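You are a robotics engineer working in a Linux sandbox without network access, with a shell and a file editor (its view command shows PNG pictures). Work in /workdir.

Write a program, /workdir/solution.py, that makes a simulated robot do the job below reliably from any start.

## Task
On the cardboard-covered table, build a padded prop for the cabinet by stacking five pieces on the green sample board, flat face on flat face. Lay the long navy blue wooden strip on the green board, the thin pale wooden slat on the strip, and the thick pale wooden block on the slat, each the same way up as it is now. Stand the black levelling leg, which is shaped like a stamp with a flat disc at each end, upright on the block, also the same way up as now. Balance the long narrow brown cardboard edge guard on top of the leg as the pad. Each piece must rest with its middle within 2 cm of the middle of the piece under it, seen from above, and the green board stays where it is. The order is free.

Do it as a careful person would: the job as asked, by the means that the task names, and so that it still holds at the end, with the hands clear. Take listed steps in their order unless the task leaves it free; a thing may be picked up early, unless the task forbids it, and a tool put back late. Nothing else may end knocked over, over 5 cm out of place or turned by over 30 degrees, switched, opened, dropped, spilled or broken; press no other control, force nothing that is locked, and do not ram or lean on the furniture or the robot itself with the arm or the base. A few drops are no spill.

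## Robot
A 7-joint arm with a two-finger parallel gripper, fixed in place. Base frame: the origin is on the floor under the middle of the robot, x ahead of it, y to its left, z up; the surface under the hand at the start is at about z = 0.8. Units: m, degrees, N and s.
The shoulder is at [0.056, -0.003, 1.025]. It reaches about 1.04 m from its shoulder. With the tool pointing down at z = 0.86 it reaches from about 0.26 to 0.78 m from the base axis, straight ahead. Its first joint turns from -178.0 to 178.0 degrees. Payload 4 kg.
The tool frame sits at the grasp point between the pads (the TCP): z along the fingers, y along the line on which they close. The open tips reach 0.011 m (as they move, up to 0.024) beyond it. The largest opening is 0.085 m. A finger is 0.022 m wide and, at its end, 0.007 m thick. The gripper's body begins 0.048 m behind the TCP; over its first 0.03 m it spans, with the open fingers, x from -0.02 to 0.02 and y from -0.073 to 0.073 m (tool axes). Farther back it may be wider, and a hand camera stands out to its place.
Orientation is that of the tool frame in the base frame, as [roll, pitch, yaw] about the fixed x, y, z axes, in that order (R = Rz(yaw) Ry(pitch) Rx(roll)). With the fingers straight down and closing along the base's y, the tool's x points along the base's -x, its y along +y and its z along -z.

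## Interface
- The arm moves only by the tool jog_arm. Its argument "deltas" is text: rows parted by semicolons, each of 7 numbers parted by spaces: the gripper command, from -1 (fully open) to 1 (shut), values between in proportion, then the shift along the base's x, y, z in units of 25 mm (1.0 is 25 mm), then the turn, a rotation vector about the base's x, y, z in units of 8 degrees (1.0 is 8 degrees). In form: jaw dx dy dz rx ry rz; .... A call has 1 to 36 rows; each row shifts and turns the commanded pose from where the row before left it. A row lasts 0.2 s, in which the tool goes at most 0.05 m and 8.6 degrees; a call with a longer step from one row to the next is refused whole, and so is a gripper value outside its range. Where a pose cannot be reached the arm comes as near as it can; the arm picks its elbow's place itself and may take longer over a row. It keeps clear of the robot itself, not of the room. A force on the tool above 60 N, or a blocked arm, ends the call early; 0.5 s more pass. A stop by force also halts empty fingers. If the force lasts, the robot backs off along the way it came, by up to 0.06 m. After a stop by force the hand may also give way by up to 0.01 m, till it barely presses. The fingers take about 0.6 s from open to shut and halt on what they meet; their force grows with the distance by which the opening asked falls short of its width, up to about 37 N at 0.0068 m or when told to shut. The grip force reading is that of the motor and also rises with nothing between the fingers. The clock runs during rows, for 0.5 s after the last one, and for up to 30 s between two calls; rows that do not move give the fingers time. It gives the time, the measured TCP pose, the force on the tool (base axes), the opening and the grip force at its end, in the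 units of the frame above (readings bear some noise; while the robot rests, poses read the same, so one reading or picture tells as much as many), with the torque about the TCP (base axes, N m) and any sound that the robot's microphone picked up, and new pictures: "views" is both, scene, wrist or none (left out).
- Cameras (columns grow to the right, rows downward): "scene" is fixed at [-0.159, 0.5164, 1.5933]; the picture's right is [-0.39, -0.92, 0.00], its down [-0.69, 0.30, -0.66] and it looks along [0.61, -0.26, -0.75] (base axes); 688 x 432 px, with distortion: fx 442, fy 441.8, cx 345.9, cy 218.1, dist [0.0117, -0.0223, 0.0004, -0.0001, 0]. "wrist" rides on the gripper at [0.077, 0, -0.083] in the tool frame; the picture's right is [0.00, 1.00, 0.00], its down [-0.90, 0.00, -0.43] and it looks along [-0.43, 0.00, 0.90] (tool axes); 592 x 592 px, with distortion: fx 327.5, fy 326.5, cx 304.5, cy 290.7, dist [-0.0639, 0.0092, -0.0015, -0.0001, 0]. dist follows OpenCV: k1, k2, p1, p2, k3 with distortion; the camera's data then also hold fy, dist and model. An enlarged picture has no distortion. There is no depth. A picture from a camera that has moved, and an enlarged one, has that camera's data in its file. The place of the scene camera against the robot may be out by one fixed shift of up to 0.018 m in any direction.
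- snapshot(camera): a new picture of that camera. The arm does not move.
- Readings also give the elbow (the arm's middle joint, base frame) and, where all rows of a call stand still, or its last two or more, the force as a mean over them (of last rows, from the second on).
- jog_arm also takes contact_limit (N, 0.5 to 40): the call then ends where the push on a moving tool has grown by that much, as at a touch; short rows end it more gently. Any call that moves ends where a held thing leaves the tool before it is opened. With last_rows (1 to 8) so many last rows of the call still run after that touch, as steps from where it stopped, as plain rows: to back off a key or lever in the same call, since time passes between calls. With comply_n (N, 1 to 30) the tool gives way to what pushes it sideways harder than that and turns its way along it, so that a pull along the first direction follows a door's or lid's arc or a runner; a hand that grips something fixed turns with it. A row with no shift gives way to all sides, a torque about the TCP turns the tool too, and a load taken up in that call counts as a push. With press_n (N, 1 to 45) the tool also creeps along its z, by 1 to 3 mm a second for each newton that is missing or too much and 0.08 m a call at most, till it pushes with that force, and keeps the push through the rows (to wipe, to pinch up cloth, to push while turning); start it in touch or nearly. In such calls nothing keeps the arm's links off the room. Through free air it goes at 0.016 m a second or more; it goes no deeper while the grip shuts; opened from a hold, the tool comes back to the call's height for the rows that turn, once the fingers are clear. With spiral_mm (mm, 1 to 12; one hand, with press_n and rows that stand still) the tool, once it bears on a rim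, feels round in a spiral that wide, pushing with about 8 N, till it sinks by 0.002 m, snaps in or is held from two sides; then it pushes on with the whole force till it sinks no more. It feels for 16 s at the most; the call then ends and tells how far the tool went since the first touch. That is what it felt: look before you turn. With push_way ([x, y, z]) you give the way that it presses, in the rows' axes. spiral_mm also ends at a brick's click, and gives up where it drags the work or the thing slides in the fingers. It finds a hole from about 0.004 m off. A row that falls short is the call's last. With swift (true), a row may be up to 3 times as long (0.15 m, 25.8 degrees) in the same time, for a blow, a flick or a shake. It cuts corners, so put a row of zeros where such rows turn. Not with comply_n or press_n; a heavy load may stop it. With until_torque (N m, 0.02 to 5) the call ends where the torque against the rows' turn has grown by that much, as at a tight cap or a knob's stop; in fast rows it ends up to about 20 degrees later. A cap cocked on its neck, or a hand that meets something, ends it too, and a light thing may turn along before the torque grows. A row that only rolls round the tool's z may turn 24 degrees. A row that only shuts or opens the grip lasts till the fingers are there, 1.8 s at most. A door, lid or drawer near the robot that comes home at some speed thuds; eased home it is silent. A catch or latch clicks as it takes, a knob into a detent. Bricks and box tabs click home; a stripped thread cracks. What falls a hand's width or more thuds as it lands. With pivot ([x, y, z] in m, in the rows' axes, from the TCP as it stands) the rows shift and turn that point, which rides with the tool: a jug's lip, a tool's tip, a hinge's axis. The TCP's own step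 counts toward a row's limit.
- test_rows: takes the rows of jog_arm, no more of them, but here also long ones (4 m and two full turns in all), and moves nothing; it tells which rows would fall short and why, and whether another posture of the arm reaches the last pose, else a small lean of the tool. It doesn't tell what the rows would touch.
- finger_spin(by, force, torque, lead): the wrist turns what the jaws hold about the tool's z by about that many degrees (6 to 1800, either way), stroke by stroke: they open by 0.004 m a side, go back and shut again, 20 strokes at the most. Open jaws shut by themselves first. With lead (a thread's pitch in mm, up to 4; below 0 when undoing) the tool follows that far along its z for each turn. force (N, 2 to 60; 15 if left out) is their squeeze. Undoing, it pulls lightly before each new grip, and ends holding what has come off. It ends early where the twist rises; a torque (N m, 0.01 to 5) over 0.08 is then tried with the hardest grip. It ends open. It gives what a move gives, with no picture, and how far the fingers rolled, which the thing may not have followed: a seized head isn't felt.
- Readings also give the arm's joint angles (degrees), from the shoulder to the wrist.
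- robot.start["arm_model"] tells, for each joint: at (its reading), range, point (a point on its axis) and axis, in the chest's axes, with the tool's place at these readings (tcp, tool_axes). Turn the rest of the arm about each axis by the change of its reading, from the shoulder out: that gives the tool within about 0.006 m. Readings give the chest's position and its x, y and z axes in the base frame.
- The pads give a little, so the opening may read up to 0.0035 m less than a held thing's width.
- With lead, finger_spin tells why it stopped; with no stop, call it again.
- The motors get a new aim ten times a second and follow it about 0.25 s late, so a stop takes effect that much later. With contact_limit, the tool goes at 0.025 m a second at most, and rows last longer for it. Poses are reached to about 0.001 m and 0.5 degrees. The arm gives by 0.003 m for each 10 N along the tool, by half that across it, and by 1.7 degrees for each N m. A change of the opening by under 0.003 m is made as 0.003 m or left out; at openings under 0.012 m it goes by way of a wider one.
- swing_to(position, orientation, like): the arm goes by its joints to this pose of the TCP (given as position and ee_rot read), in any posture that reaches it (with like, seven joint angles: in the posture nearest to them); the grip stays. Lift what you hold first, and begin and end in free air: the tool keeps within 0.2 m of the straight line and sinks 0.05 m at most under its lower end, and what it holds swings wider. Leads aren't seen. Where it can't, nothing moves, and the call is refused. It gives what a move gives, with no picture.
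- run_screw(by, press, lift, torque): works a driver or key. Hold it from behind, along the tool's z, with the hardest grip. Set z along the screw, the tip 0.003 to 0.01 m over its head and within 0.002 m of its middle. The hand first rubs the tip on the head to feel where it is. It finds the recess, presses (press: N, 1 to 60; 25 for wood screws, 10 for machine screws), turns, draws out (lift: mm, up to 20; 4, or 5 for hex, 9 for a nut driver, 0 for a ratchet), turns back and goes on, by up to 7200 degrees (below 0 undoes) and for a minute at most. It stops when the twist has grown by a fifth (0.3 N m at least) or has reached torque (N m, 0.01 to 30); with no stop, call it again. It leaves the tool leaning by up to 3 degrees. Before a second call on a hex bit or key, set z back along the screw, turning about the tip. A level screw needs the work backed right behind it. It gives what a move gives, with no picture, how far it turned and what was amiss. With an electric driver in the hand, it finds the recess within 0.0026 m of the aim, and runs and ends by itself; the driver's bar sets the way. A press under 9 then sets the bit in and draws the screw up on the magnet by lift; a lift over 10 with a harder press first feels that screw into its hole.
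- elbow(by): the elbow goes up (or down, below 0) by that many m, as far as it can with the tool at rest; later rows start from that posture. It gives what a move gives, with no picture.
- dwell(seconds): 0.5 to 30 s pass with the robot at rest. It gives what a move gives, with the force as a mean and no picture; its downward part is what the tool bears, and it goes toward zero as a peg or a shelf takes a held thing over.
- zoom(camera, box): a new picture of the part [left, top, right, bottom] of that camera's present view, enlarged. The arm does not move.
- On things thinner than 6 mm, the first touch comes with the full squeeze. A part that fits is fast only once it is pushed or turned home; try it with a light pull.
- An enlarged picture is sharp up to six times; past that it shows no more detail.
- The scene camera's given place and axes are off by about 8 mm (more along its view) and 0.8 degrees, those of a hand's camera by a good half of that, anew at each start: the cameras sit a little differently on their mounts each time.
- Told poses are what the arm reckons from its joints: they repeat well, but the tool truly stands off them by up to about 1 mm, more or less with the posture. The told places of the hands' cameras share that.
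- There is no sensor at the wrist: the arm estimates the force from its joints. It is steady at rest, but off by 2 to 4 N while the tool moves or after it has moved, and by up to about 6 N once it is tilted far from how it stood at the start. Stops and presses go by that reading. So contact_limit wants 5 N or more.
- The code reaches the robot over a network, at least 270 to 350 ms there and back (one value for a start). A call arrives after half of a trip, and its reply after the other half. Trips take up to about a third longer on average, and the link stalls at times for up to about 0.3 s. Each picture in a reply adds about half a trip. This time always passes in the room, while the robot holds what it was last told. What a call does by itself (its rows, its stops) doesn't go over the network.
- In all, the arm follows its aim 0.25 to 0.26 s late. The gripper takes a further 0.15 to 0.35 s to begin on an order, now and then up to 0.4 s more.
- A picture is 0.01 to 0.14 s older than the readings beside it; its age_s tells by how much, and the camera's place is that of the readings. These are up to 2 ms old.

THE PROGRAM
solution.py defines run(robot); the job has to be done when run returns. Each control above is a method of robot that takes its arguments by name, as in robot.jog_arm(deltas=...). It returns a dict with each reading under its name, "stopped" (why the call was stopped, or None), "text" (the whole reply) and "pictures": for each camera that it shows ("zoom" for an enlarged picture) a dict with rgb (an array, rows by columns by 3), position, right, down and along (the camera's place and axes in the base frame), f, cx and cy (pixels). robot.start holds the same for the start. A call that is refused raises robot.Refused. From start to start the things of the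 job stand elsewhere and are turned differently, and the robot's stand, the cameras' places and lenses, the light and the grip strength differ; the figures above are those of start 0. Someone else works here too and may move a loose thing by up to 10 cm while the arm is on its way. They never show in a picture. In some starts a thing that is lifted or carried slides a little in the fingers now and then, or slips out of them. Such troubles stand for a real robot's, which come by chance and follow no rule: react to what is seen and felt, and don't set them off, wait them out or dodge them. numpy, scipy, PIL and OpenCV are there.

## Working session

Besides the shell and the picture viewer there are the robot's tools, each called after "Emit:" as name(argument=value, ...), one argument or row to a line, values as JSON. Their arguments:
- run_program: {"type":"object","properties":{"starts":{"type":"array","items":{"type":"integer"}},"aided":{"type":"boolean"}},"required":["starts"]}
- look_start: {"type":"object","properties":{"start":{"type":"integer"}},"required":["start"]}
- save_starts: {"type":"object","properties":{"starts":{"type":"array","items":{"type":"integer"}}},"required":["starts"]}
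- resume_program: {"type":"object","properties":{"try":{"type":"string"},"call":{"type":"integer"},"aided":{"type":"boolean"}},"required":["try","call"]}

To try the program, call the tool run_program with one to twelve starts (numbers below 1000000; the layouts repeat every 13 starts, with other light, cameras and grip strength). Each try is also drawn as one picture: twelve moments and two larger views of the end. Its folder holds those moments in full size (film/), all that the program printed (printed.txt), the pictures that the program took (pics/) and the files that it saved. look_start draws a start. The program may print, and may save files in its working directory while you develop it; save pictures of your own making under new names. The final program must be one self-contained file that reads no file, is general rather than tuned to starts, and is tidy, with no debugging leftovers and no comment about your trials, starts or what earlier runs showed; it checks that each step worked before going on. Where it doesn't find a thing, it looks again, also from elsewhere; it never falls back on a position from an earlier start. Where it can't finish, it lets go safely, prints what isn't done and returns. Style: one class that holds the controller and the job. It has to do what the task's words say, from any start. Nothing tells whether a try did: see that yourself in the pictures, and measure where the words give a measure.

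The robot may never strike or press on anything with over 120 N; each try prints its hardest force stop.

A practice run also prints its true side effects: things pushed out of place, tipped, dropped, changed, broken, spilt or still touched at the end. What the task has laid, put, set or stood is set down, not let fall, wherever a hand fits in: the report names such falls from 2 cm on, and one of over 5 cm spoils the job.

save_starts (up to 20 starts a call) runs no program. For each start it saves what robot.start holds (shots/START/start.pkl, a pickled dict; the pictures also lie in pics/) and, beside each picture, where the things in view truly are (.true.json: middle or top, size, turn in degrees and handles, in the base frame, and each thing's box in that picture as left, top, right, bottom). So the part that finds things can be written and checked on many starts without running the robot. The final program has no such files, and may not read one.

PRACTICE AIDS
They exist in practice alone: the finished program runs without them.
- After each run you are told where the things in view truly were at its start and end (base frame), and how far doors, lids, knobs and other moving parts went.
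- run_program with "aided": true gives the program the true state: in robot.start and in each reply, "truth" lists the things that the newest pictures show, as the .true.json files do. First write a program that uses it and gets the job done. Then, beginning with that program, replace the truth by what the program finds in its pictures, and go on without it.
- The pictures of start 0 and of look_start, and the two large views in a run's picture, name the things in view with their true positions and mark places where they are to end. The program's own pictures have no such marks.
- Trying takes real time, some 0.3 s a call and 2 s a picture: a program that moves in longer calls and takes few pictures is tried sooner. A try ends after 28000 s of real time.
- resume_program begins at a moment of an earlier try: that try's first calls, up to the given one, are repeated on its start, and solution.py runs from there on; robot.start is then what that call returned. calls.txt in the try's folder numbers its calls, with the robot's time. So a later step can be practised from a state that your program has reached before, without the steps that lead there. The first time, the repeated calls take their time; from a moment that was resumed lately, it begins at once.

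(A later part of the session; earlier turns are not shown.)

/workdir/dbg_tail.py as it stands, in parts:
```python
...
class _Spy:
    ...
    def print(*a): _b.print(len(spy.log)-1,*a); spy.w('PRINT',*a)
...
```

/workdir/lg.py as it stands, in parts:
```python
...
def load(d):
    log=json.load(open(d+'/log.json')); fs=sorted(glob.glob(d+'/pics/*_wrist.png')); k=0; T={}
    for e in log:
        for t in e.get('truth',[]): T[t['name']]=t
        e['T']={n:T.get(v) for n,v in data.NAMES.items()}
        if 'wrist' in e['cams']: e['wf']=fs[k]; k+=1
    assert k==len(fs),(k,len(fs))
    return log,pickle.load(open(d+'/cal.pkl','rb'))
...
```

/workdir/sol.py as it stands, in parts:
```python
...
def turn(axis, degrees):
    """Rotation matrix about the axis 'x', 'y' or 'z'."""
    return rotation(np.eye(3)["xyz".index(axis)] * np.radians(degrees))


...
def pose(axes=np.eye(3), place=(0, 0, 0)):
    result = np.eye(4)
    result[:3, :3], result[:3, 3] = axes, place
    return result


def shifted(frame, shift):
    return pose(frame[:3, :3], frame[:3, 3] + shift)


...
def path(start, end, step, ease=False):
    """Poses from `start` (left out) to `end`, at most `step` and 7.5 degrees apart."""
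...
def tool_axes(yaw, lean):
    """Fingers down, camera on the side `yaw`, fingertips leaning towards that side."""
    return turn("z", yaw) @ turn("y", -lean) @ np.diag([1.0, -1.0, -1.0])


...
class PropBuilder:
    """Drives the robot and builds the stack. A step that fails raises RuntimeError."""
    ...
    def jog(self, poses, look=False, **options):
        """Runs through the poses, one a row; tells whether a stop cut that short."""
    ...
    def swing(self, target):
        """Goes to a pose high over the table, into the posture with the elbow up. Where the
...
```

View /workdir/runs/013_start3/film.png

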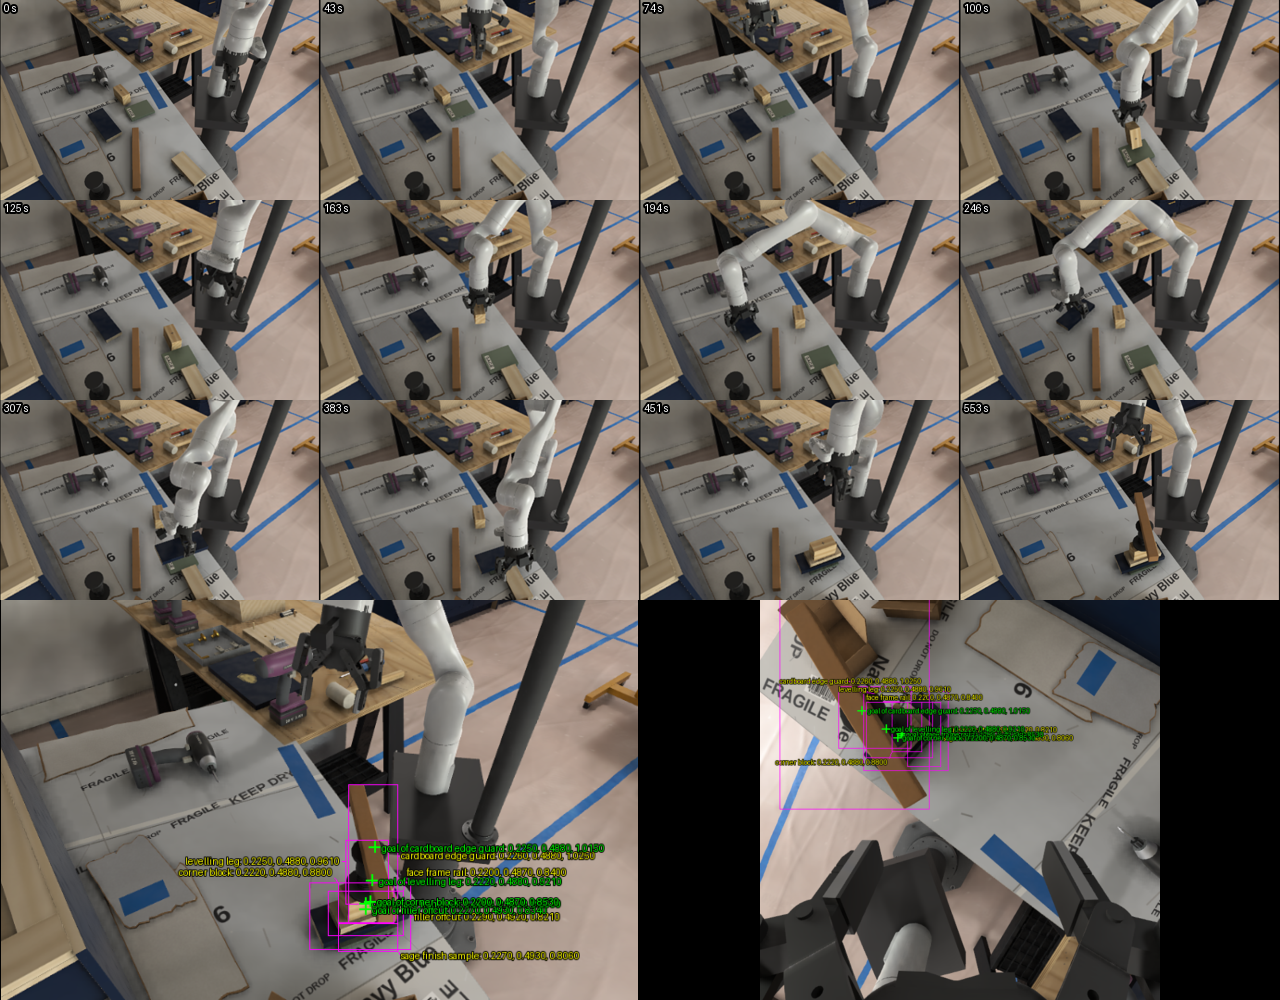

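```bash
cd /workdir && python3 - <<'E'
import pickle,numpy as np,cv2,glob
for s in range(40):
    r=pickle.load(open(f'shots/{s}/start.pkl','rb'))
    print(s,r['pictures']['scene']['position'],r['position'],[round(x) for x in r['joint angles']])
a=cv2.imread(glob.glob('shots/10/pics/*scene.png')[0]); b=cv2.imread(glob.glob('shots/10/pics/*wrist.png')[0])
cv2.imwrite('v/g.png',np.hstack([cv2.resize(a,(800,500)),cv2.resize(b,(500,500))]))
E
head -3 runs/009_start10/trace.txt runs/011_start23/trace.txt | cut -c1-200; grep -l blocked runs/*/trace.txt
```

```text
0 [-0.159   0.5164  1.5933] [0.3624, 0.1034, 1.1761] [-50, 17, -92, 80, 17, 100, 141]
1 [-0.1546  0.763   1.4226] [0.4313, 0.1591, 1.118] [-6, 16, -40, 78, 10, 89, 147]
2 [ 0.5251 -0.2908  1.5711] [0.1996, 0.3189, 1.1382] [66, 5, 0, 85, 0, 91, 114]
3 [0.2415 0.9637 1.598 ] [0.0968, 0.363, 1.097] [83, 7, -1, 89, 0, 84, 96]
4 [0.1366 0.9357 1.4896] [0.4996, 0.0401, 1.0747] [-33, 31, -66, 78, 28, 88, 150]
5 [-0.1039  0.8722  1.4204] [0.2099, 0.3119, 1.1196] [64, 4, -1, 88, 0, 87, 116]
6 [0.0714 0.7604 1.4089] [0.1931, 0.323, 1.114] [67, 5, 0, 89, 0, 86, 113]
7 [1.0441 0.2709 1.4719] [0.2393, 0.2907, 1.1208] [57, 4, -1, 89, 0, 87, 122]
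8 [-0.2532  0.8664  1.8931] [0.3893, 0.2317, 1.1167] [27, 13, -10, 79, 2, 88, 143]
9 [ 0.5769 -0.1227  1.6505] [0.1937, 0.3224, 1.1294] [67, 5, 0, 86, 0, 89, 113]
10 [ 0.7796 -0.1352  1.5144] [0.1055, 0.3616, 1.1208] [82, 7, 0, 85, 0, 88, 97]
11 [0.2269 0.8359 1.6381] [0.361, 0.2848, 1.1524] [43, 14, 0, 71, 0, 95, 137]
12 [ 0.5479 -0.3089  1.4291] [0.212, 0.3104, 1.1694] [62, 5, -1, 79, 0, 96, 116]
13 [ 0.9408 -0.0261  1.533 ] [0.3881, 0.2178, 1.132] [26, 11, -9, 78, 2, 91, 145]
14 [0.0773 0.74   1.6424] [0.1717, 0.3346, 1.1402] [71, 5, 0, 84, 0, 91, 109]
15 [-0.0228  0.5499  1.6568] [0.4204, 0.0354, 1.1227] [123, -30, 82, 87, 30, 96, 142]
16 [0.0973 0.8072 1.6661] [0.3618, 0.2836, 1.1581] [42, 14, -1, 70, 0, 96, 137]
17 [-0.1742  0.53    1.554 ] [0.3685, 0.0772, 1.1457] [-55, 23, -99, 86, 23, 97, 138]
18 [0.9251 0.2456 1.6578] [0.0456, 0.4281, 1.1019] [96, 16, 6, 78, -2, 87, 90]
19 [ 0.9784 -0.4452  1.4224] [0.4647, 0.2816, 1.0871] [27, 26, -14, 66, 6, 89, 141]
20 [0.0461 0.9435 1.428 ] [0.3575, 0.1171, 1.178] [7, 2, -15, 81, 0, 98, 158]
21 [ 0.5847 -0.077   1.6756] [0.0166, 0.3758, 1.1047] [95, 9, -2, 86, 0, 85, 84]
22 [ 0.5962 -0.2993  1.4761] [0.3022, 0.3573, 1.0899] [56, 16, 0, 79, 0, 85, 124]
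23 [ 0.72   -0.1716  1.52  ] [0.1932, 0.3757, 1.0938] [70, 12, 0, 84, 0, 84, 110]
24 [-0.0631  0.6949  1.5653] [0.4482, 0.1034, 1.0719] [-22, 19, -51, 86, 15, 82, 150]
25 [ 0.734  -0.0124  1.6225] [0.2515, 0.2795, 1.145] [55, 3, 0, 85, 0, 92, 125]
26 [0.0736 0.9612 1.4546] [0.3952, 0.2357, 1.1125] [26, 14, -11, 79, 3, 88, 142]
27 [ 0.5289 -0.1921  1.6007] [0.0371, 0.3739, 1.1239] [92, 8, -1, 83, 0, 89, 86]
28 [ 0.8128 -0.033   1.653 ] [0.1551, 0.3427, 1.1276] [74, 6, 0, 86, 0, 89, 106]
29 [0.2883 0.8853 1.6721] [0.1548, 0.3428, 1.1501] [74, 6, -1, 81, 0, 93, 106]
30 [-0.0265  0.6714  1.614 ] [0.3436, 0.3058, 1.1632] [46, 14, -1, 68, 0, 97, 133]
31 [-0.0353  0.919   1.4379] [0.2274, 0.2994, 1.1331] [59, 4, -2, 86, 0, 90, 119]
32 [0.2299 0.5554 1.6986] [0.4319, 0.0749, 1.1218] [-30, 16, -56, 81, 13, 90, 156]
33 [-0.0131  0.5858  1.6611] [0.3602, 0.1078, 1.1604] [2, 1, -18, 84, 0, 94, 160]
34 [-0.281   0.3772  1.5277] [0.168, 0.3365, 1.1751] [75, 6, 4, 77, 0, 97, 108]
35 [0.8816 0.2876 1.6459] [0.3687, 0.0778, 1.1508] [122, -28, 70, 88, 27, 101, 130]
36 [0.0312 0.8934 1.574 ] [0.3617, 0.1045, 1.1633] [-51, 14, -88, 83, 14, 97, 145]
37 [1.0665 0.1665 1.488 ] [0.0559, 0.3715, 1.1625] [94, 8, 4, 76, -1, 96, 90]
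38 [0.5495 0.8324 1.6149] [0.3243, 0.3259, 1.0742] [50, 15, -1, 84, 0, 81, 129]
39 [ 0.8176 -0.2637  1.414 ] [0.23, 0.2979, 1.1693] [61, 4, 1, 80, 0, 96, 120]
==> runs/009_start10/trace.txt <==
0 start 0.0 [0.1055, 0.3616, 1.1208] [179.9, 0.1, 180.0] J [82, 7, 0, 85, 0, 88, 97] F [0.0, 0.0, 0.0] 0.0853 0.1  PIC
1 survey/sweep/tour/swing 1.3 [0.112, 0.365, 1.1226] [179.6, 0.4, -179.1] J [82, 7, 0, 85, 0, 88, 99] F [-0.2, -0.2, 0.9] 0.0853 0.1 the arm was blocked (arm near the robot's body); the commanded pose
2 survey/sweep/tour 2.5 [0.113, 0.3655, 1.1235] [179.6, 0.4, -178.3] J [81, 7, 0, 84, 0, 88, 100] F [0.6, -1.7, 0.1] 0.0853 0.0 stopped in row 2: the arm was blocked (arm near the robot's body); the c

==> runs/011_start23/trace.txt <==
0 start 0.0 [0.1932, 0.3757, 1.0938] [180.0, 0.1, 180.0] J [70, 12, 0, 84, 0, 84, 110] F [0.0, 0.0, 0.0] 0.0853 0.0  PIC
1 survey/sweep/tour/swing/rise 1.1 [0.1933, 0.3753, 1.1407] [179.9, 0.1, 180.0] J [70, 12, -1, 76, 0, 92, 110] F [1.2, -0.1, 0.2] 0.0853 0.1  
2 survey/sweep/tour/swing 4.0 [0.2113, 0.3919, 1.1802] [179.8, 5.0, -141.1] J [68, 12, -3, 69, 3, 95, 148] F [0.1, 0.1, 0.1] 0.0853 0.0  
runs/005_start10/trace.txt
runs/009_start10/trace.txt
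runs/009_start3/trace.txt
runs/011_start5/trace.txt
runs/013_start10/trace.txt
runs/013_start3/trace.txt
```

View /workdir/v/g.png

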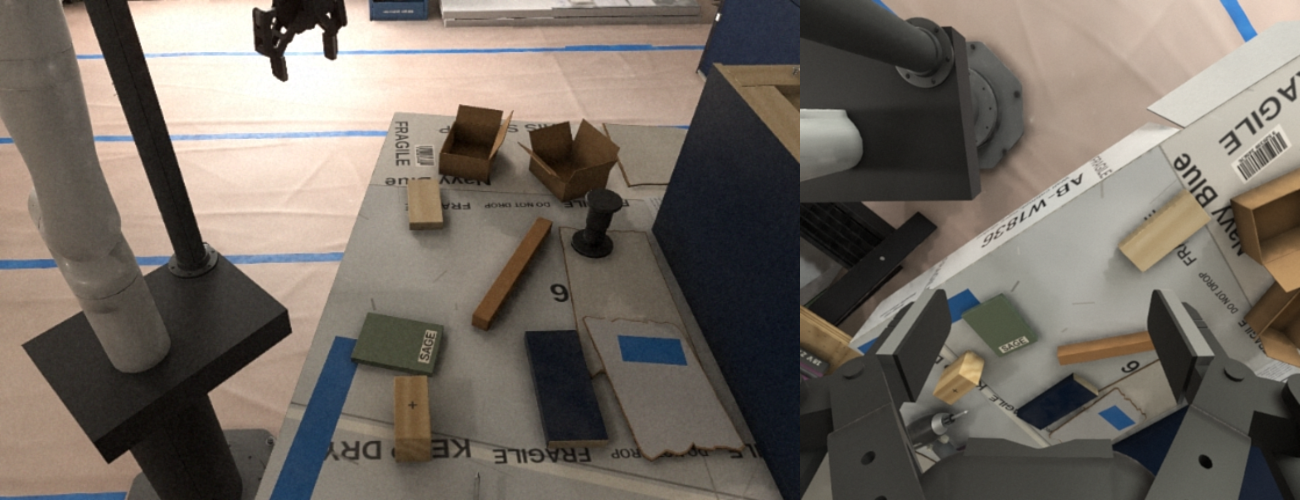

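```bash
cd /workdir && for d in 009_start10 009_start3 013_start3; do echo $d; head -9 runs/$d/trace.txt | sed -e 's/, / /g' | cut -c1-170; done; python3 - <<'E'
import pickle,numpy as np,cv2,glob
ims=[]
for s in (3,10,18,21,27,37,5,14,28,34,23,29):
    r=pickle.load(open(f'shots/{s}/start.pkl','rb')); p=r['pictures']['wrist']; im=p['rgb'][...,::-1].copy()
    R=np.array([p['right'],p['down'],p['along']]); K=np.array([[p['f'],0,p['cx']],[0,p['fy'],p['cy']],[0,0,1]])
    for (x,y),col in (((-0.055,0.19),(0,255,0)),((0.06,0),(0,0,255))):
        P=np.array([[x,y,z] for z in np.arange(0.74,1.1,0.02)]); L=(P-p['position'])@R.T
        u=cv2.projectPoints(L,np.zeros(3),np.zeros(3),K,np.array(p['dist']))[0][:,0]
        for a,l in zip(u,L):
            if l[2]>0.05: cv2.circle(im,tuple(a.round().astype(int)),3,col,-1)
    cv2.putText(im,str(s),(300,40),0,1,(0,255,255),2); ims.append(im[:300,:400])
cv2.imwrite('v/g.png',np.vstack([np.hstack(ims[i:i+3]) for i in range(0,12,3)]))
E
```

```text
009_start10
0 start 0.0 [0.1055 0.3616 1.1208] [179.9 0.1 180.0] J [82 7 0 85 0 88 97] F [0.0 0.0 0.0] 0.0853 0.1  PIC
1 survey/sweep/tour/swing 1.3 [0.112 0.365 1.1226] [179.6 0.4 -179.1] J [82 7 0 85 0 88 99] F [-0.2 -0.2 0.9] 0.0853 0.1 the arm was blocked (arm near the robot's body); 
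2 survey/sweep/tour 2.5 [0.113 0.3655 1.1235] [179.6 0.4 -178.3] J [81 7 0 84 0 88 100] F [0.6 -1.7 0.1] 0.0853 0.0 stopped in row 2: the arm was blocked (arm near the ro
3 survey/sweep/tour 4.2 [0.1132 0.3658 1.1237] [179.6 0.4 -178.4] J [77 7 -6 84 1 88 99] F [0.7 -0.6 0.7] 0.0853 0.0 stopped in row 2: the arm was blocked (arm near the r
4 survey/sweep/tour 6.0 [0.1092 0.3715 1.1266] [178.8 -0.5 177.9] J [77 8 -6 84 0 88 95] F [0.9 0.2 1.2] 0.0853 0.1 stopped in row 4: the arm was blocked (arm near the ro
5 survey/sweep/tour 12.0 [0.2468 0.4633 1.2201] [179.9 -24.9 68.1] J [72 8 6 71 -1 76 1] F [-0.9 -0.5 0.6] 0.0853 0.0  PIC
6 survey/sweep/tour 15.0 [0.4258 0.3418 1.2002] [179.9 -22.1 43.0] J [58 10 20 72 -5 77 4] F [-0.6 -0.2 0.3] 0.0853 0.0  PIC
7 survey/sweep/tour 20.1 [0.3678 0.3419 1.1791] [-180.0 -10.2 -41.7] J [72 23 32 56 -2 103 -85] F [0.1 0.3 1.3] 0.0853 0.1  PIC
      fit board v3 m0.69/0.73 s43/62 at [0.3904 0.2407 0.9355] tilt 0.0 moved [-1.1 -3.4 -4.7] err [  3.4 -16.3 129.5] 0
009_start3
0 start 0.0 [0.0968 0.363 1.097] [-180.0 0.0 -180.0] J [83 7 -1 89 0 84 96] F [0.0 0.0 0.0] 0.0851 0.1  PIC
1 survey/sweep/tour/swing/rise 1.5 [0.0973 0.3667 1.1088] [-180.0 0.1 -180.0] J [77 8 -8 87 1 86 95] F [0.1 2.8 -0.1] 0.0851 0.0 stopped in row 2: the arm was blocked (ar
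2 survey/sweep/tour/swing 5.3 [0.4184 0.2197 1.18] [180.0 5.0 -178.5] J [34 12 2 68 2 95 149] F [-1.9 1.1 0.8] 0.0851 0.0  
3 survey/sweep/tour 6.7 [0.4181 0.2201 1.18] [-179.9 5.0 -178.5] J [34 12 2 69 2 95 149] F [-1.9 1.2 0.8] 0.0851 0.1  PIC
4 survey/sweep/tour 9.8 [0.3453 0.3601 1.18] [179.8 -10.0 141.7] J [44 22 -2 56 -10 103 94] F [-0.9 0.5 0.5] 0.0851 0.1  PIC
5 survey/sweep/tour 14.8 [0.3356 0.4171 1.1999] [180.0 -22.0 56.3] J [61 10 6 71 -2 77 1] F [-0.7 0.5 0.9] 0.0851 0.0  PIC
6 survey/sweep/tour 17.8 [0.4865 0.2618 1.22] [-179.9 -25.1 31.6] J [48 8 20 71 -5 76 4] F [-1.8 1.4 0.4] 0.0851 0.1  PIC
7 survey/sweep/tour 20.8 [0.5571 0.0573 1.1998] [179.8 -21.7 7.0] J [30 11 30 72 -8 78 6] F [-0.6 2.0 2.0] 0.0851 0.1  PIC
8 survey/sweep/tour 25.8 [0.5105 0.0917 1.18] [-179.8 -10.4 -78.8] J [42 24 44 57 -7 103 -81] F [-1.5 -0.2 1.2] 0.0851 0.0  PIC
013_start3
0 start 0.0 [0.0968 0.363 1.097] [-180.0 0.0 -180.0] J [83 7 -1 89 0 84 96] F [0.0 0.0 0.0] 0.0851 0.1  PIC
1 survey/sweep/tour/swing/rise 1.5 [0.0973 0.3667 1.1088] [-180.0 0.1 -180.0] J [77 8 -8 87 1 86 95] F [0.1 2.8 -0.1] 0.0851 0.0 stopped in row 2: the arm was blocked (ar
2 survey/sweep/tour/swing 5.3 [0.4184 0.2197 1.18] [180.0 5.0 -178.5] J [34 12 2 68 2 95 149] F [-1.9 1.1 0.8] 0.0851 0.0  
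3 survey/sweep/tour 6.7 [0.4181 0.2201 1.18] [-179.9 5.0 -178.5] J [34 12 2 69 2 95 149] F [-1.9 1.2 0.8] 0.0851 0.1  PIC
4 survey/sweep/tour 9.8 [0.3453 0.3601 1.18] [179.8 -10.0 141.7] J [44 22 -2 56 -10 103 94] F [-0.9 0.5 0.5] 0.0851 0.1  PIC
5 survey/sweep/tour 14.8 [0.3356 0.4171 1.1999] [180.0 -22.0 56.3] J [61 10 6 71 -2 77 1] F [-0.7 0.5 0.9] 0.0851 0.0  PIC
6 survey/sweep/tour 17.8 [0.4865 0.2618 1.22] [-179.9 -25.1 31.6] J [48 8 20 71 -5 76 4] F [-1.8 1.4 0.4] 0.0851 0.1  PIC
7 survey/sweep/tour 20.8 [0.5572 0.057 1.1993] [-179.9 -22.0 6.6] J [30 10 30 72 -8 77 6] F [-1.0 1.7 2.1] 0.0851 0.1  PIC
8 survey/sweep/tour 25.8 [0.5102 0.092 1.1802] [180.0 -10.1 -78.3] J [42 24 44 57 -7 103 -80] F [-1.5 0.0 1.2] 0.0851 0.0  PIC
```

View /workdir/v/g.png

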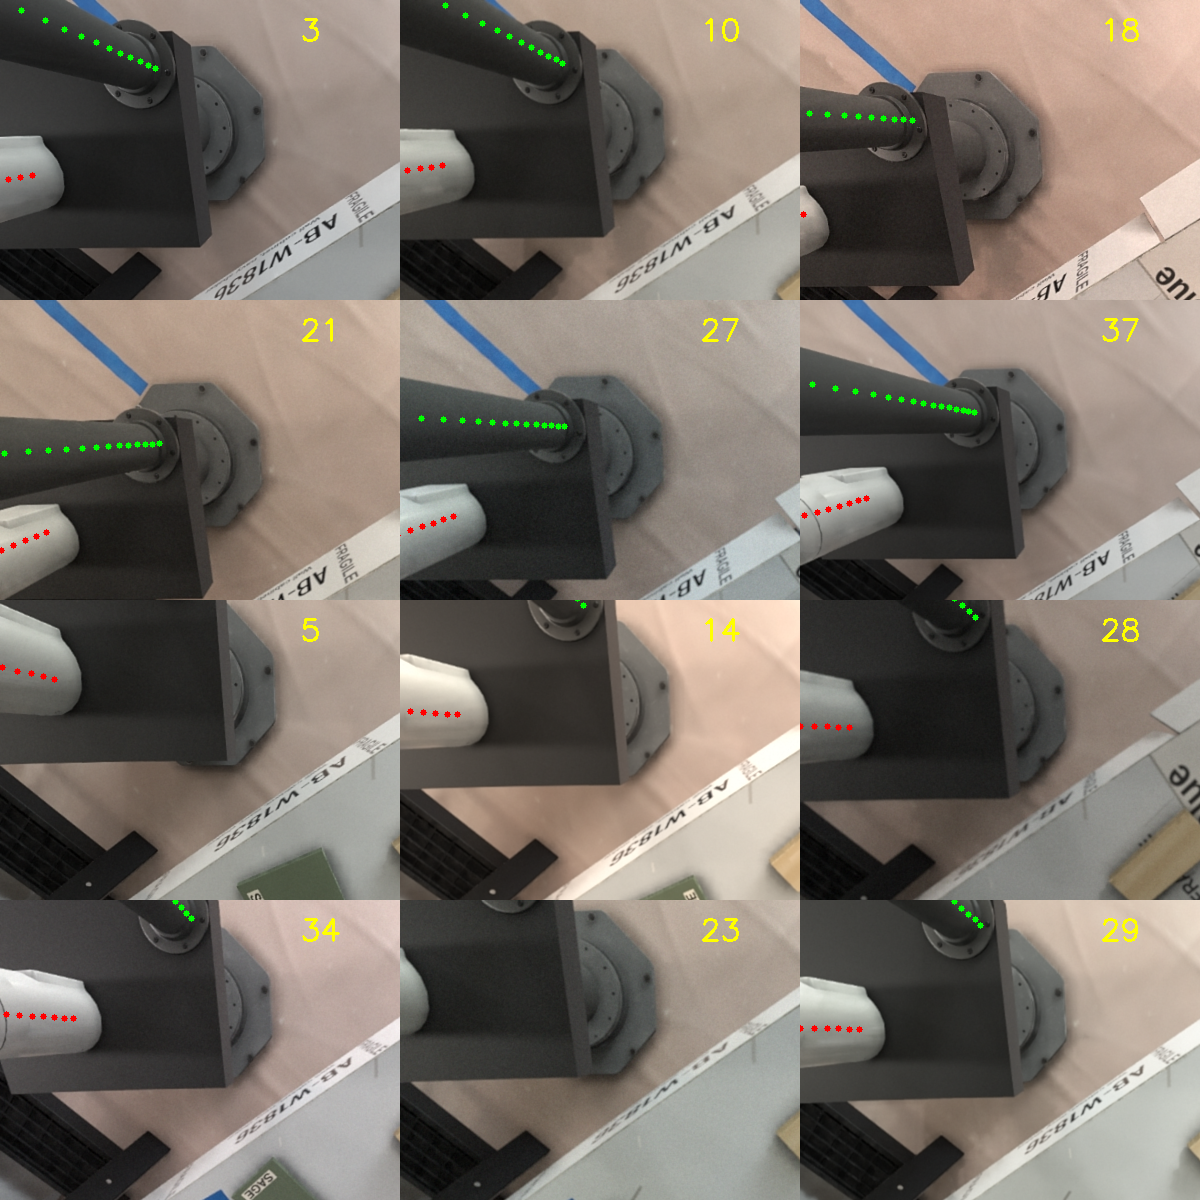

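```bash
cd /workdir && for d in 011_start21 012_start27 011_start18; do head -3 runs/$d/trace.txt | sed -e 's/, / /g' | cut -c1-150; done; cp sol.py solution.py; cat >> solution.py <<'E'

def run(robot):
    j=PropBuilder(robot)
    for tag,row in [('+x','-1 4 0 0 0 0 0'),('-x','-1 -3 0 0 0 0 0'),('+y','-1 0 4 0 0 0 0'),('-y','-1 0 -3 0 0 0 0'),('+z','-1 0 0 3 0 0 0'),('-z','-1 0 0 -2 0 0 0'),('+rz','-1 0 0 0 0 0 4'),('-rz','-1 0 0 0 0 0 -4')]:
        r=robot.test_rows(deltas=row); print(tag,r['text'][:200],list(r) if tag=='+x' else '')
    print(j.jog(path(j.tool,shifted(j.tool,[0.2,0,0]),0.02)),j.reading['position'],j.reading['joint angles'],j.reading['stopped'])
    for like,p,e in (([0,30,0,60,0,100,90],[0.5,0.1,1.3],tool_axes(170,60)),(None,[0.42,0.12,1.35],tool_axes(170,100))):
        try: j.reading=robot.swing_to(position=p,orientation=Rotation.from_matrix(e).as_euler('xyz',True).tolist(),**({'like':like} if like else {})); robot.snapshot(camera='wrist'); print(j.reading['joint angles'])
        except robot.Refused as x: print(x)
E
```

```text
0 start 0.0 [0.0166 0.3758 1.1047] [180.0 0.0 -179.9] J [95 9 -2 86 0 85 84] F [0.0 0.0 0.0] 0.0851 0.0  PIC
1 survey/sweep/tour/swing/rise 2.5 [0.0168 0.3771 1.1404] [180.0 0.0 -179.9] J [62 13 -45 78 9 92 74] F [0.0 -0.6 1.5] 0.0851 0.1  
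2 survey/sweep/tour/swing 7.3 [0.2598 0.3691 1.1805] [179.8 4.7 -148.7] J [60 12 -5 68 3 96 148] F [-0.5 0.1 1.4] 0.0851 0.0  
0 start 0.0 [0.0371 0.3739 1.1239] [-179.9 0.0 179.9] J [92 8 -1 83 0 89 86] F [0.0 0.0 0.0] 0.0851 0.0  PIC
1 survey/sweep/tour/swing 4.0 [0.2445 0.3771 1.1799] [-180.0 5.2 -146.3] J [68 12 3 69 2 95 149] F [-0.2 0.8 0.7] 0.0851 0.1  
2 survey/sweep/tour 5.5 [0.2443 0.3772 1.1797] [179.8 4.7 -145.8] J [67 12 3 68 2 95 150] F [-1.0 0.0 0.8] 0.0851 0.0  PIC
0 start 0.0 [0.0456 0.4281 1.1019] [-180.0 -0.1 179.9] J [96 16 6 78 -2 87 90] F [0.0 0.0 0.0] 0.0852 0.1  PIC
1 survey/sweep/tour/swing/rise 1.2 [0.0456 0.4283 1.1397] [179.9 -0.1 179.9] J [96 16 6 71 -2 94 90] F [1.2 -0.9 -0.5] 0.0852 0.1  
2 survey/sweep/tour/swing 5.2 [0.315 0.3332 1.1798] [179.9 5.2 -157.5] J [53 12 -1 69 3 95 148] F [-0.1 1.3 1.0] 0.0852 0.0  
```

Emit:
run_program(
  starts=[10],
  aided=true,
)

```text
start 10: the program ran to its end; ended at 6 s after 11 calls; force stops 0; side effects: none; picture: runs/014_start10/film.png
truly, at the start (base frame, m): filler offcut middle [0.605, 0.36, 0.809], turned -45.0 degrees; sage finish sample middle [0.387, 0.257, 0.806], turned 120.0 degrees; face frame rail middle [0.194, 0.527, 0.809], turned 45.0 degrees; corner block middle [0.498, 0.168, 0.83], turned -45.0 degrees; levelling leg middle [0.479, 0.646, 0.855], turned 158.0 degrees; cardboard edge guard middle [0.424, 0.497, 0.813], turned -77.0 degrees
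truly, at the end (base frame, m): filler offcut middle [0.605, 0.36, 0.809], turned -45.0 degrees; sage finish sample middle [0.387, 0.257, 0.806], turned 120.0 degrees; face frame rail middle [0.194, 0.527, 0.809], turned 45.0 degrees; corner block middle [0.498, 0.168, 0.83], turned -45.0 degrees; levelling leg middle [0.479, 0.646, 0.855], turned 158.0 degrees; cardboard edge guard middle [0.424, 0.497, 0.813], turned -77.0 degrees
+x every row is in reach ['stopped', 'text', 'every row is in reach', 'truth', 'pictures']
-x every row is in reach 
+y every row is in reach 
-y every row is in reach 
+z every row is in reach 
-z every row is in reach 
+rz every row is in reach 
-rz every row is in reach 
False [0.3064, 0.3618, 1.1208] [62.3, 17.0, 9.8, 72.6, -2.8, 90.7, 127.0] None
it found no way there; nothing moved
it found no way there; nothing moved
```

```bash
cd /workdir && cp sol.py solution.py; cat >> solution.py <<'E'

def run(robot):
    j=PropBuilder(robot)
    def go(t):
        s=j.jog(path(j.tool,t,0.03)+[t]); print(s,j.reading['position'],[round(x) for x in j.reading['joint angles']],j.reading['stopped'])
    go(shifted(j.tool,[0.25,-0.05,0]))
    j.swing(pose(tool_axes(10,0),[0.5,0.1,1.2]))
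    go(pose(tool_axes(10,80),[0.72,0.12,1.3]))
    go(pose(tool_axes(10,150),[0.65,0.12,1.55]))
    t=pose(tool_axes(10,195),[0.45,0.1,1.62]); go(t)
    go(t@pose(turn('z',90))); go(t@pose(turn('z',165))); robot.snapshot(camera='wrist')
    go(pose(tool_axes(10,215),[0.38,0.1,1.62])@pose(turn('z',165))); robot.snapshot(camera='wrist')
E
```

```text
(no output)
```

Emit:
run_program(
  starts=[10],
  aided=true,
)

```text
start 10: the program ran to its end; ended at 34 s after 10 calls; force stops 0; side effects: none; picture: runs/015_start10/film.png
truly, at the start (base frame, m): filler offcut middle [0.605, 0.36, 0.809], turned -45.0 degrees; sage finish sample middle [0.387, 0.257, 0.806], turned 120.0 degrees; face frame rail middle [0.194, 0.527, 0.809], turned 45.0 degrees; corner block middle [0.498, 0.168, 0.83], turned -45.0 degrees; levelling leg middle [0.479, 0.646, 0.855], turned 158.0 degrees; cardboard edge guard middle [0.424, 0.497, 0.813], turned -77.0 degrees
truly, at the end (base frame, m): filler offcut middle [0.605, 0.36, 0.809], turned -45.0 degrees; sage finish sample middle [0.387, 0.257, 0.806], turned 120.0 degrees; face frame rail middle [0.194, 0.527, 0.809], turned 45.0 degrees; corner block middle [0.498, 0.168, 0.83], turned -45.0 degrees; levelling leg middle [0.479, 0.646, 0.855], turned 158.0 degrees; cardboard edge guard middle [0.424, 0.497, 0.813], turned -77.0 degrees
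truly, parts that move: impact driver trigger slides from 0 (shut) to 8 (open) mm: -0 at the start, -0 to -0 on the way, -0 at the end; impact driver direction switch slides from 0 (shut) to 8 (open) mm: 0 at the start, 0 to 0 on the way, 0 at the end
False [0.3559, 0.3117, 1.1203] [56, 16, 14, 74, -4, 90, 137] None
False [0.7197, 0.12, 1.2993] [17, 9, 7, 98, 3, -6, -4] None
False [0.6491, 0.1197, 1.5499] [19, 23, 11, 92, -3, -85, -3] None
False [0.451, 0.0998, 1.6201] [39, 28, 40, 82, -22, -117, -14] None
False [0.4494, 0.0995, 1.6201] [39, 28, 41, 82, -22, -118, -104] None
False [0.4508, 0.1012, 1.6199] [21, 91, 173, 81, -159, -27, -176] None
False [0.3802, 0.0999, 1.6203] [26, 83, 166, 68, -154, -54, -175] None
```

```bash
cd /workdir && ls runs/015_start10/pics; python3 - <<'E'
import glob,cv2,numpy as np,data
ims=[]
for f in sorted(glob.glob('runs/015_start10/pics/*wrist.png'))[-2:]:
    p=data.pic(f); im=p['rgb'][...,::-1].copy()
    R=np.array([p['right'],p['down'],p['along']]); K=np.array([[p['f'],0,p['cx']],[0,p['fy'],p['cy']],[0,0,1]])
    for z in np.arange(1.2,2.1,0.1):
        L=(np.array([[-0.055,0.175,z]])-p['position'])@R.T
        if L[0,2]>0.05:
            a=cv2.projectPoints(L,np.zeros(3),np.zeros(3),K,np.array(p['dist']))[0][0,0].round().astype(int)
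            cv2.circle(im,tuple(a),3,(0,255,0),-1); cv2.putText(im,'%.1f'%z,tuple(a+5),0,.5,(0,255,255),1)
    ims.append(im)
cv2.imwrite('v/g.png',np.hstack(ims))
E
```

```text
000_scene.json
000_scene.png
000_wrist.json
000_wrist.png
012_wrist.json
012_wrist.png
014_wrist.json
014_wrist.png
```

View /workdir/v/g.png

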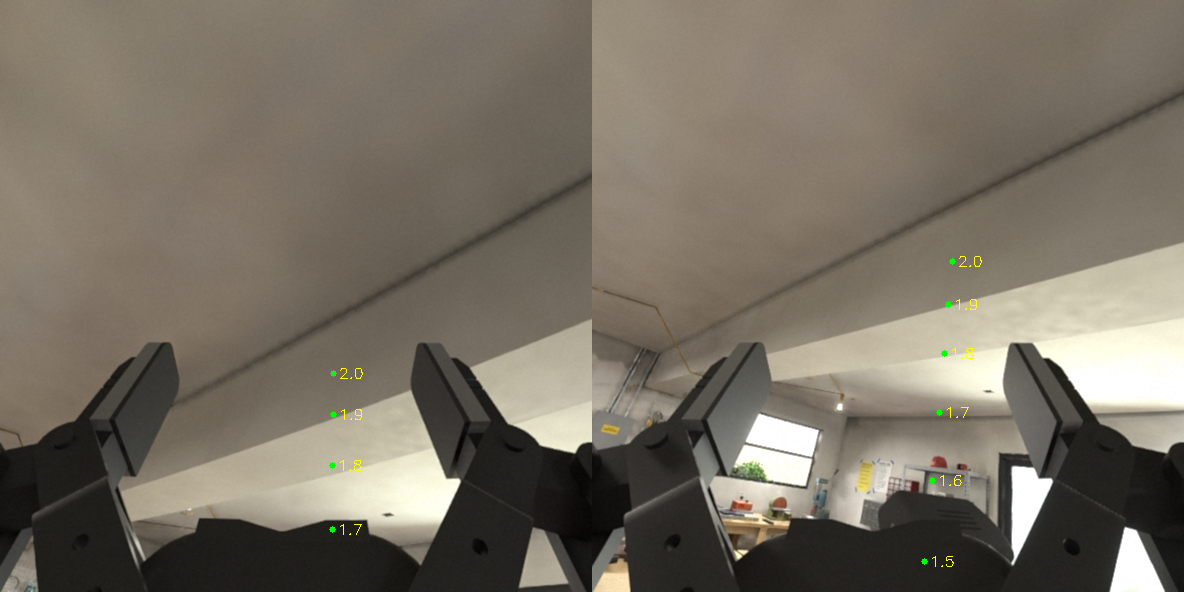

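```bash
cd /workdir && cat >> solution.py <<'E'
    go(pose(tool_axes(10,245),[0.36,0.1,1.55])@pose(turn('z',165))); robot.snapshot(camera='wrist')
    go(pose(tool_axes(-10,255),[0.36,-0.02,1.52])@pose(turn('z',165))); robot.snapshot(camera='wrist')
    go(pose(tool_axes(30,255),[0.33,0.3,1.52])@pose(turn('z',165))); robot.snapshot(camera='wrist')
E
```

```text
(no output)
```

Emit:
run_program(
  starts=[10],
  aided=true,
)

```text
start 10: the program ran to its end; ended at 42 s after 16 calls; force stops 0; side effects: none; picture: runs/016_start10/film.png
truly, at the start (base frame, m): filler offcut middle [0.605, 0.36, 0.809], turned -45.0 degrees; sage finish sample middle [0.387, 0.257, 0.806], turned 120.0 degrees; face frame rail middle [0.194, 0.527, 0.809], turned 45.0 degrees; corner block middle [0.498, 0.168, 0.83], turned -45.0 degrees; levelling leg middle [0.479, 0.646, 0.855], turned 158.0 degrees; cardboard edge guard middle [0.424, 0.497, 0.813], turned -77.0 degrees
truly, at the end (base frame, m): filler offcut middle [0.605, 0.36, 0.809], turned -45.0 degrees; sage finish sample middle [0.387, 0.257, 0.806], turned 120.0 degrees; face frame rail middle [0.194, 0.527, 0.809], turned 45.0 degrees; corner block middle [0.498, 0.168, 0.83], turned -45.0 degrees; levelling leg middle [0.479, 0.646, 0.855], turned 158.0 degrees; cardboard edge guard middle [0.424, 0.497, 0.813], turned -77.0 degrees
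truly, parts that move: impact driver trigger slides from 0 (shut) to 8 (open) mm: -0 at the start, -0 to -0 on the way, -0 at the end; impact driver direction switch slides from 0 (shut) to 8 (open) mm: 0 at the start, 0 to 0 on the way, 0 at the end
False [0.3559, 0.3117, 1.1203] [56, 16, 14, 74, -4, 90, 137] None
False [0.7207, 0.1199, 1.3] [13, 9, 3, 97, 2, -6, -3] None
False [0.6486, 0.12, 1.5497] [19, 22, 10, 93, -3, -85, -2] None
False [0.451, 0.1001, 1.6203] [39, 28, 41, 81, -23, -117, -14] None
False [0.4498, 0.0997, 1.6205] [39, 28, 41, 81, -23, -117, -104] None
False [0.4502, 0.0999, 1.6189] [21, 91, 174, 81, -160, -27, -175] None
False [0.379, 0.0995, 1.6209] [25, 83, 166, 68, -154, -54, -175] None
False [0.3598, 0.1006, 1.5499] [21, 68, 164, 29, -158, -105, -166] None
False [0.3592, -0.0101, 1.5217] [-2, 64, 174, 20, -169, -118, -162] None
False [0.3465, 0.1035, 1.52] [16, 64, 175, 20, -165, -118, -159] None
```

```bash
cd /workdir && python3 - <<'E'
import glob,cv2,numpy as np,data
ims=[]
for f in sorted(glob.glob('runs/016_start10/pics/*wrist.png'))[-3:]:
    p=data.pic(f); im=cv2.convertScaleAbs(p['rgb'][...,::-1],alpha=1.6); print(f,p['position'])
    R=np.array([p['right'],p['down'],p['along']]); K=np.array([[p['f'],0,p['cx']],[0,p['fy'],p['cy']],[0,0,1]])
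    for z in np.arange(1.2,1.7,0.1):
        L=(np.array([[-0.055,0.175,z]])-p['position'])@R.T
        if L[0,2]>0.05:
            a=cv2.projectPoints(L,np.zeros(3),np.zeros(3),K,np.array(p['dist']))[0][0,0].round().astype(int)
            cv2.circle(im,tuple(a),3,(0,255,0),-1); cv2.putText(im,'%.1f'%z,tuple(a+5),0,.5,(0,255,255),1)
    ims.append(im)
cv2.imwrite('v/g.png',np.hstack(ims))
E
```

```text
runs/016_start10/pics/016_wrist.png [0.469  0.0995 1.5817]
runs/016_start10/pics/019_wrist.png [ 0.4558 -0.0441  1.57  ]
runs/016_start10/pics/022_wrist.png [0.4489 0.0933 1.5684]
```

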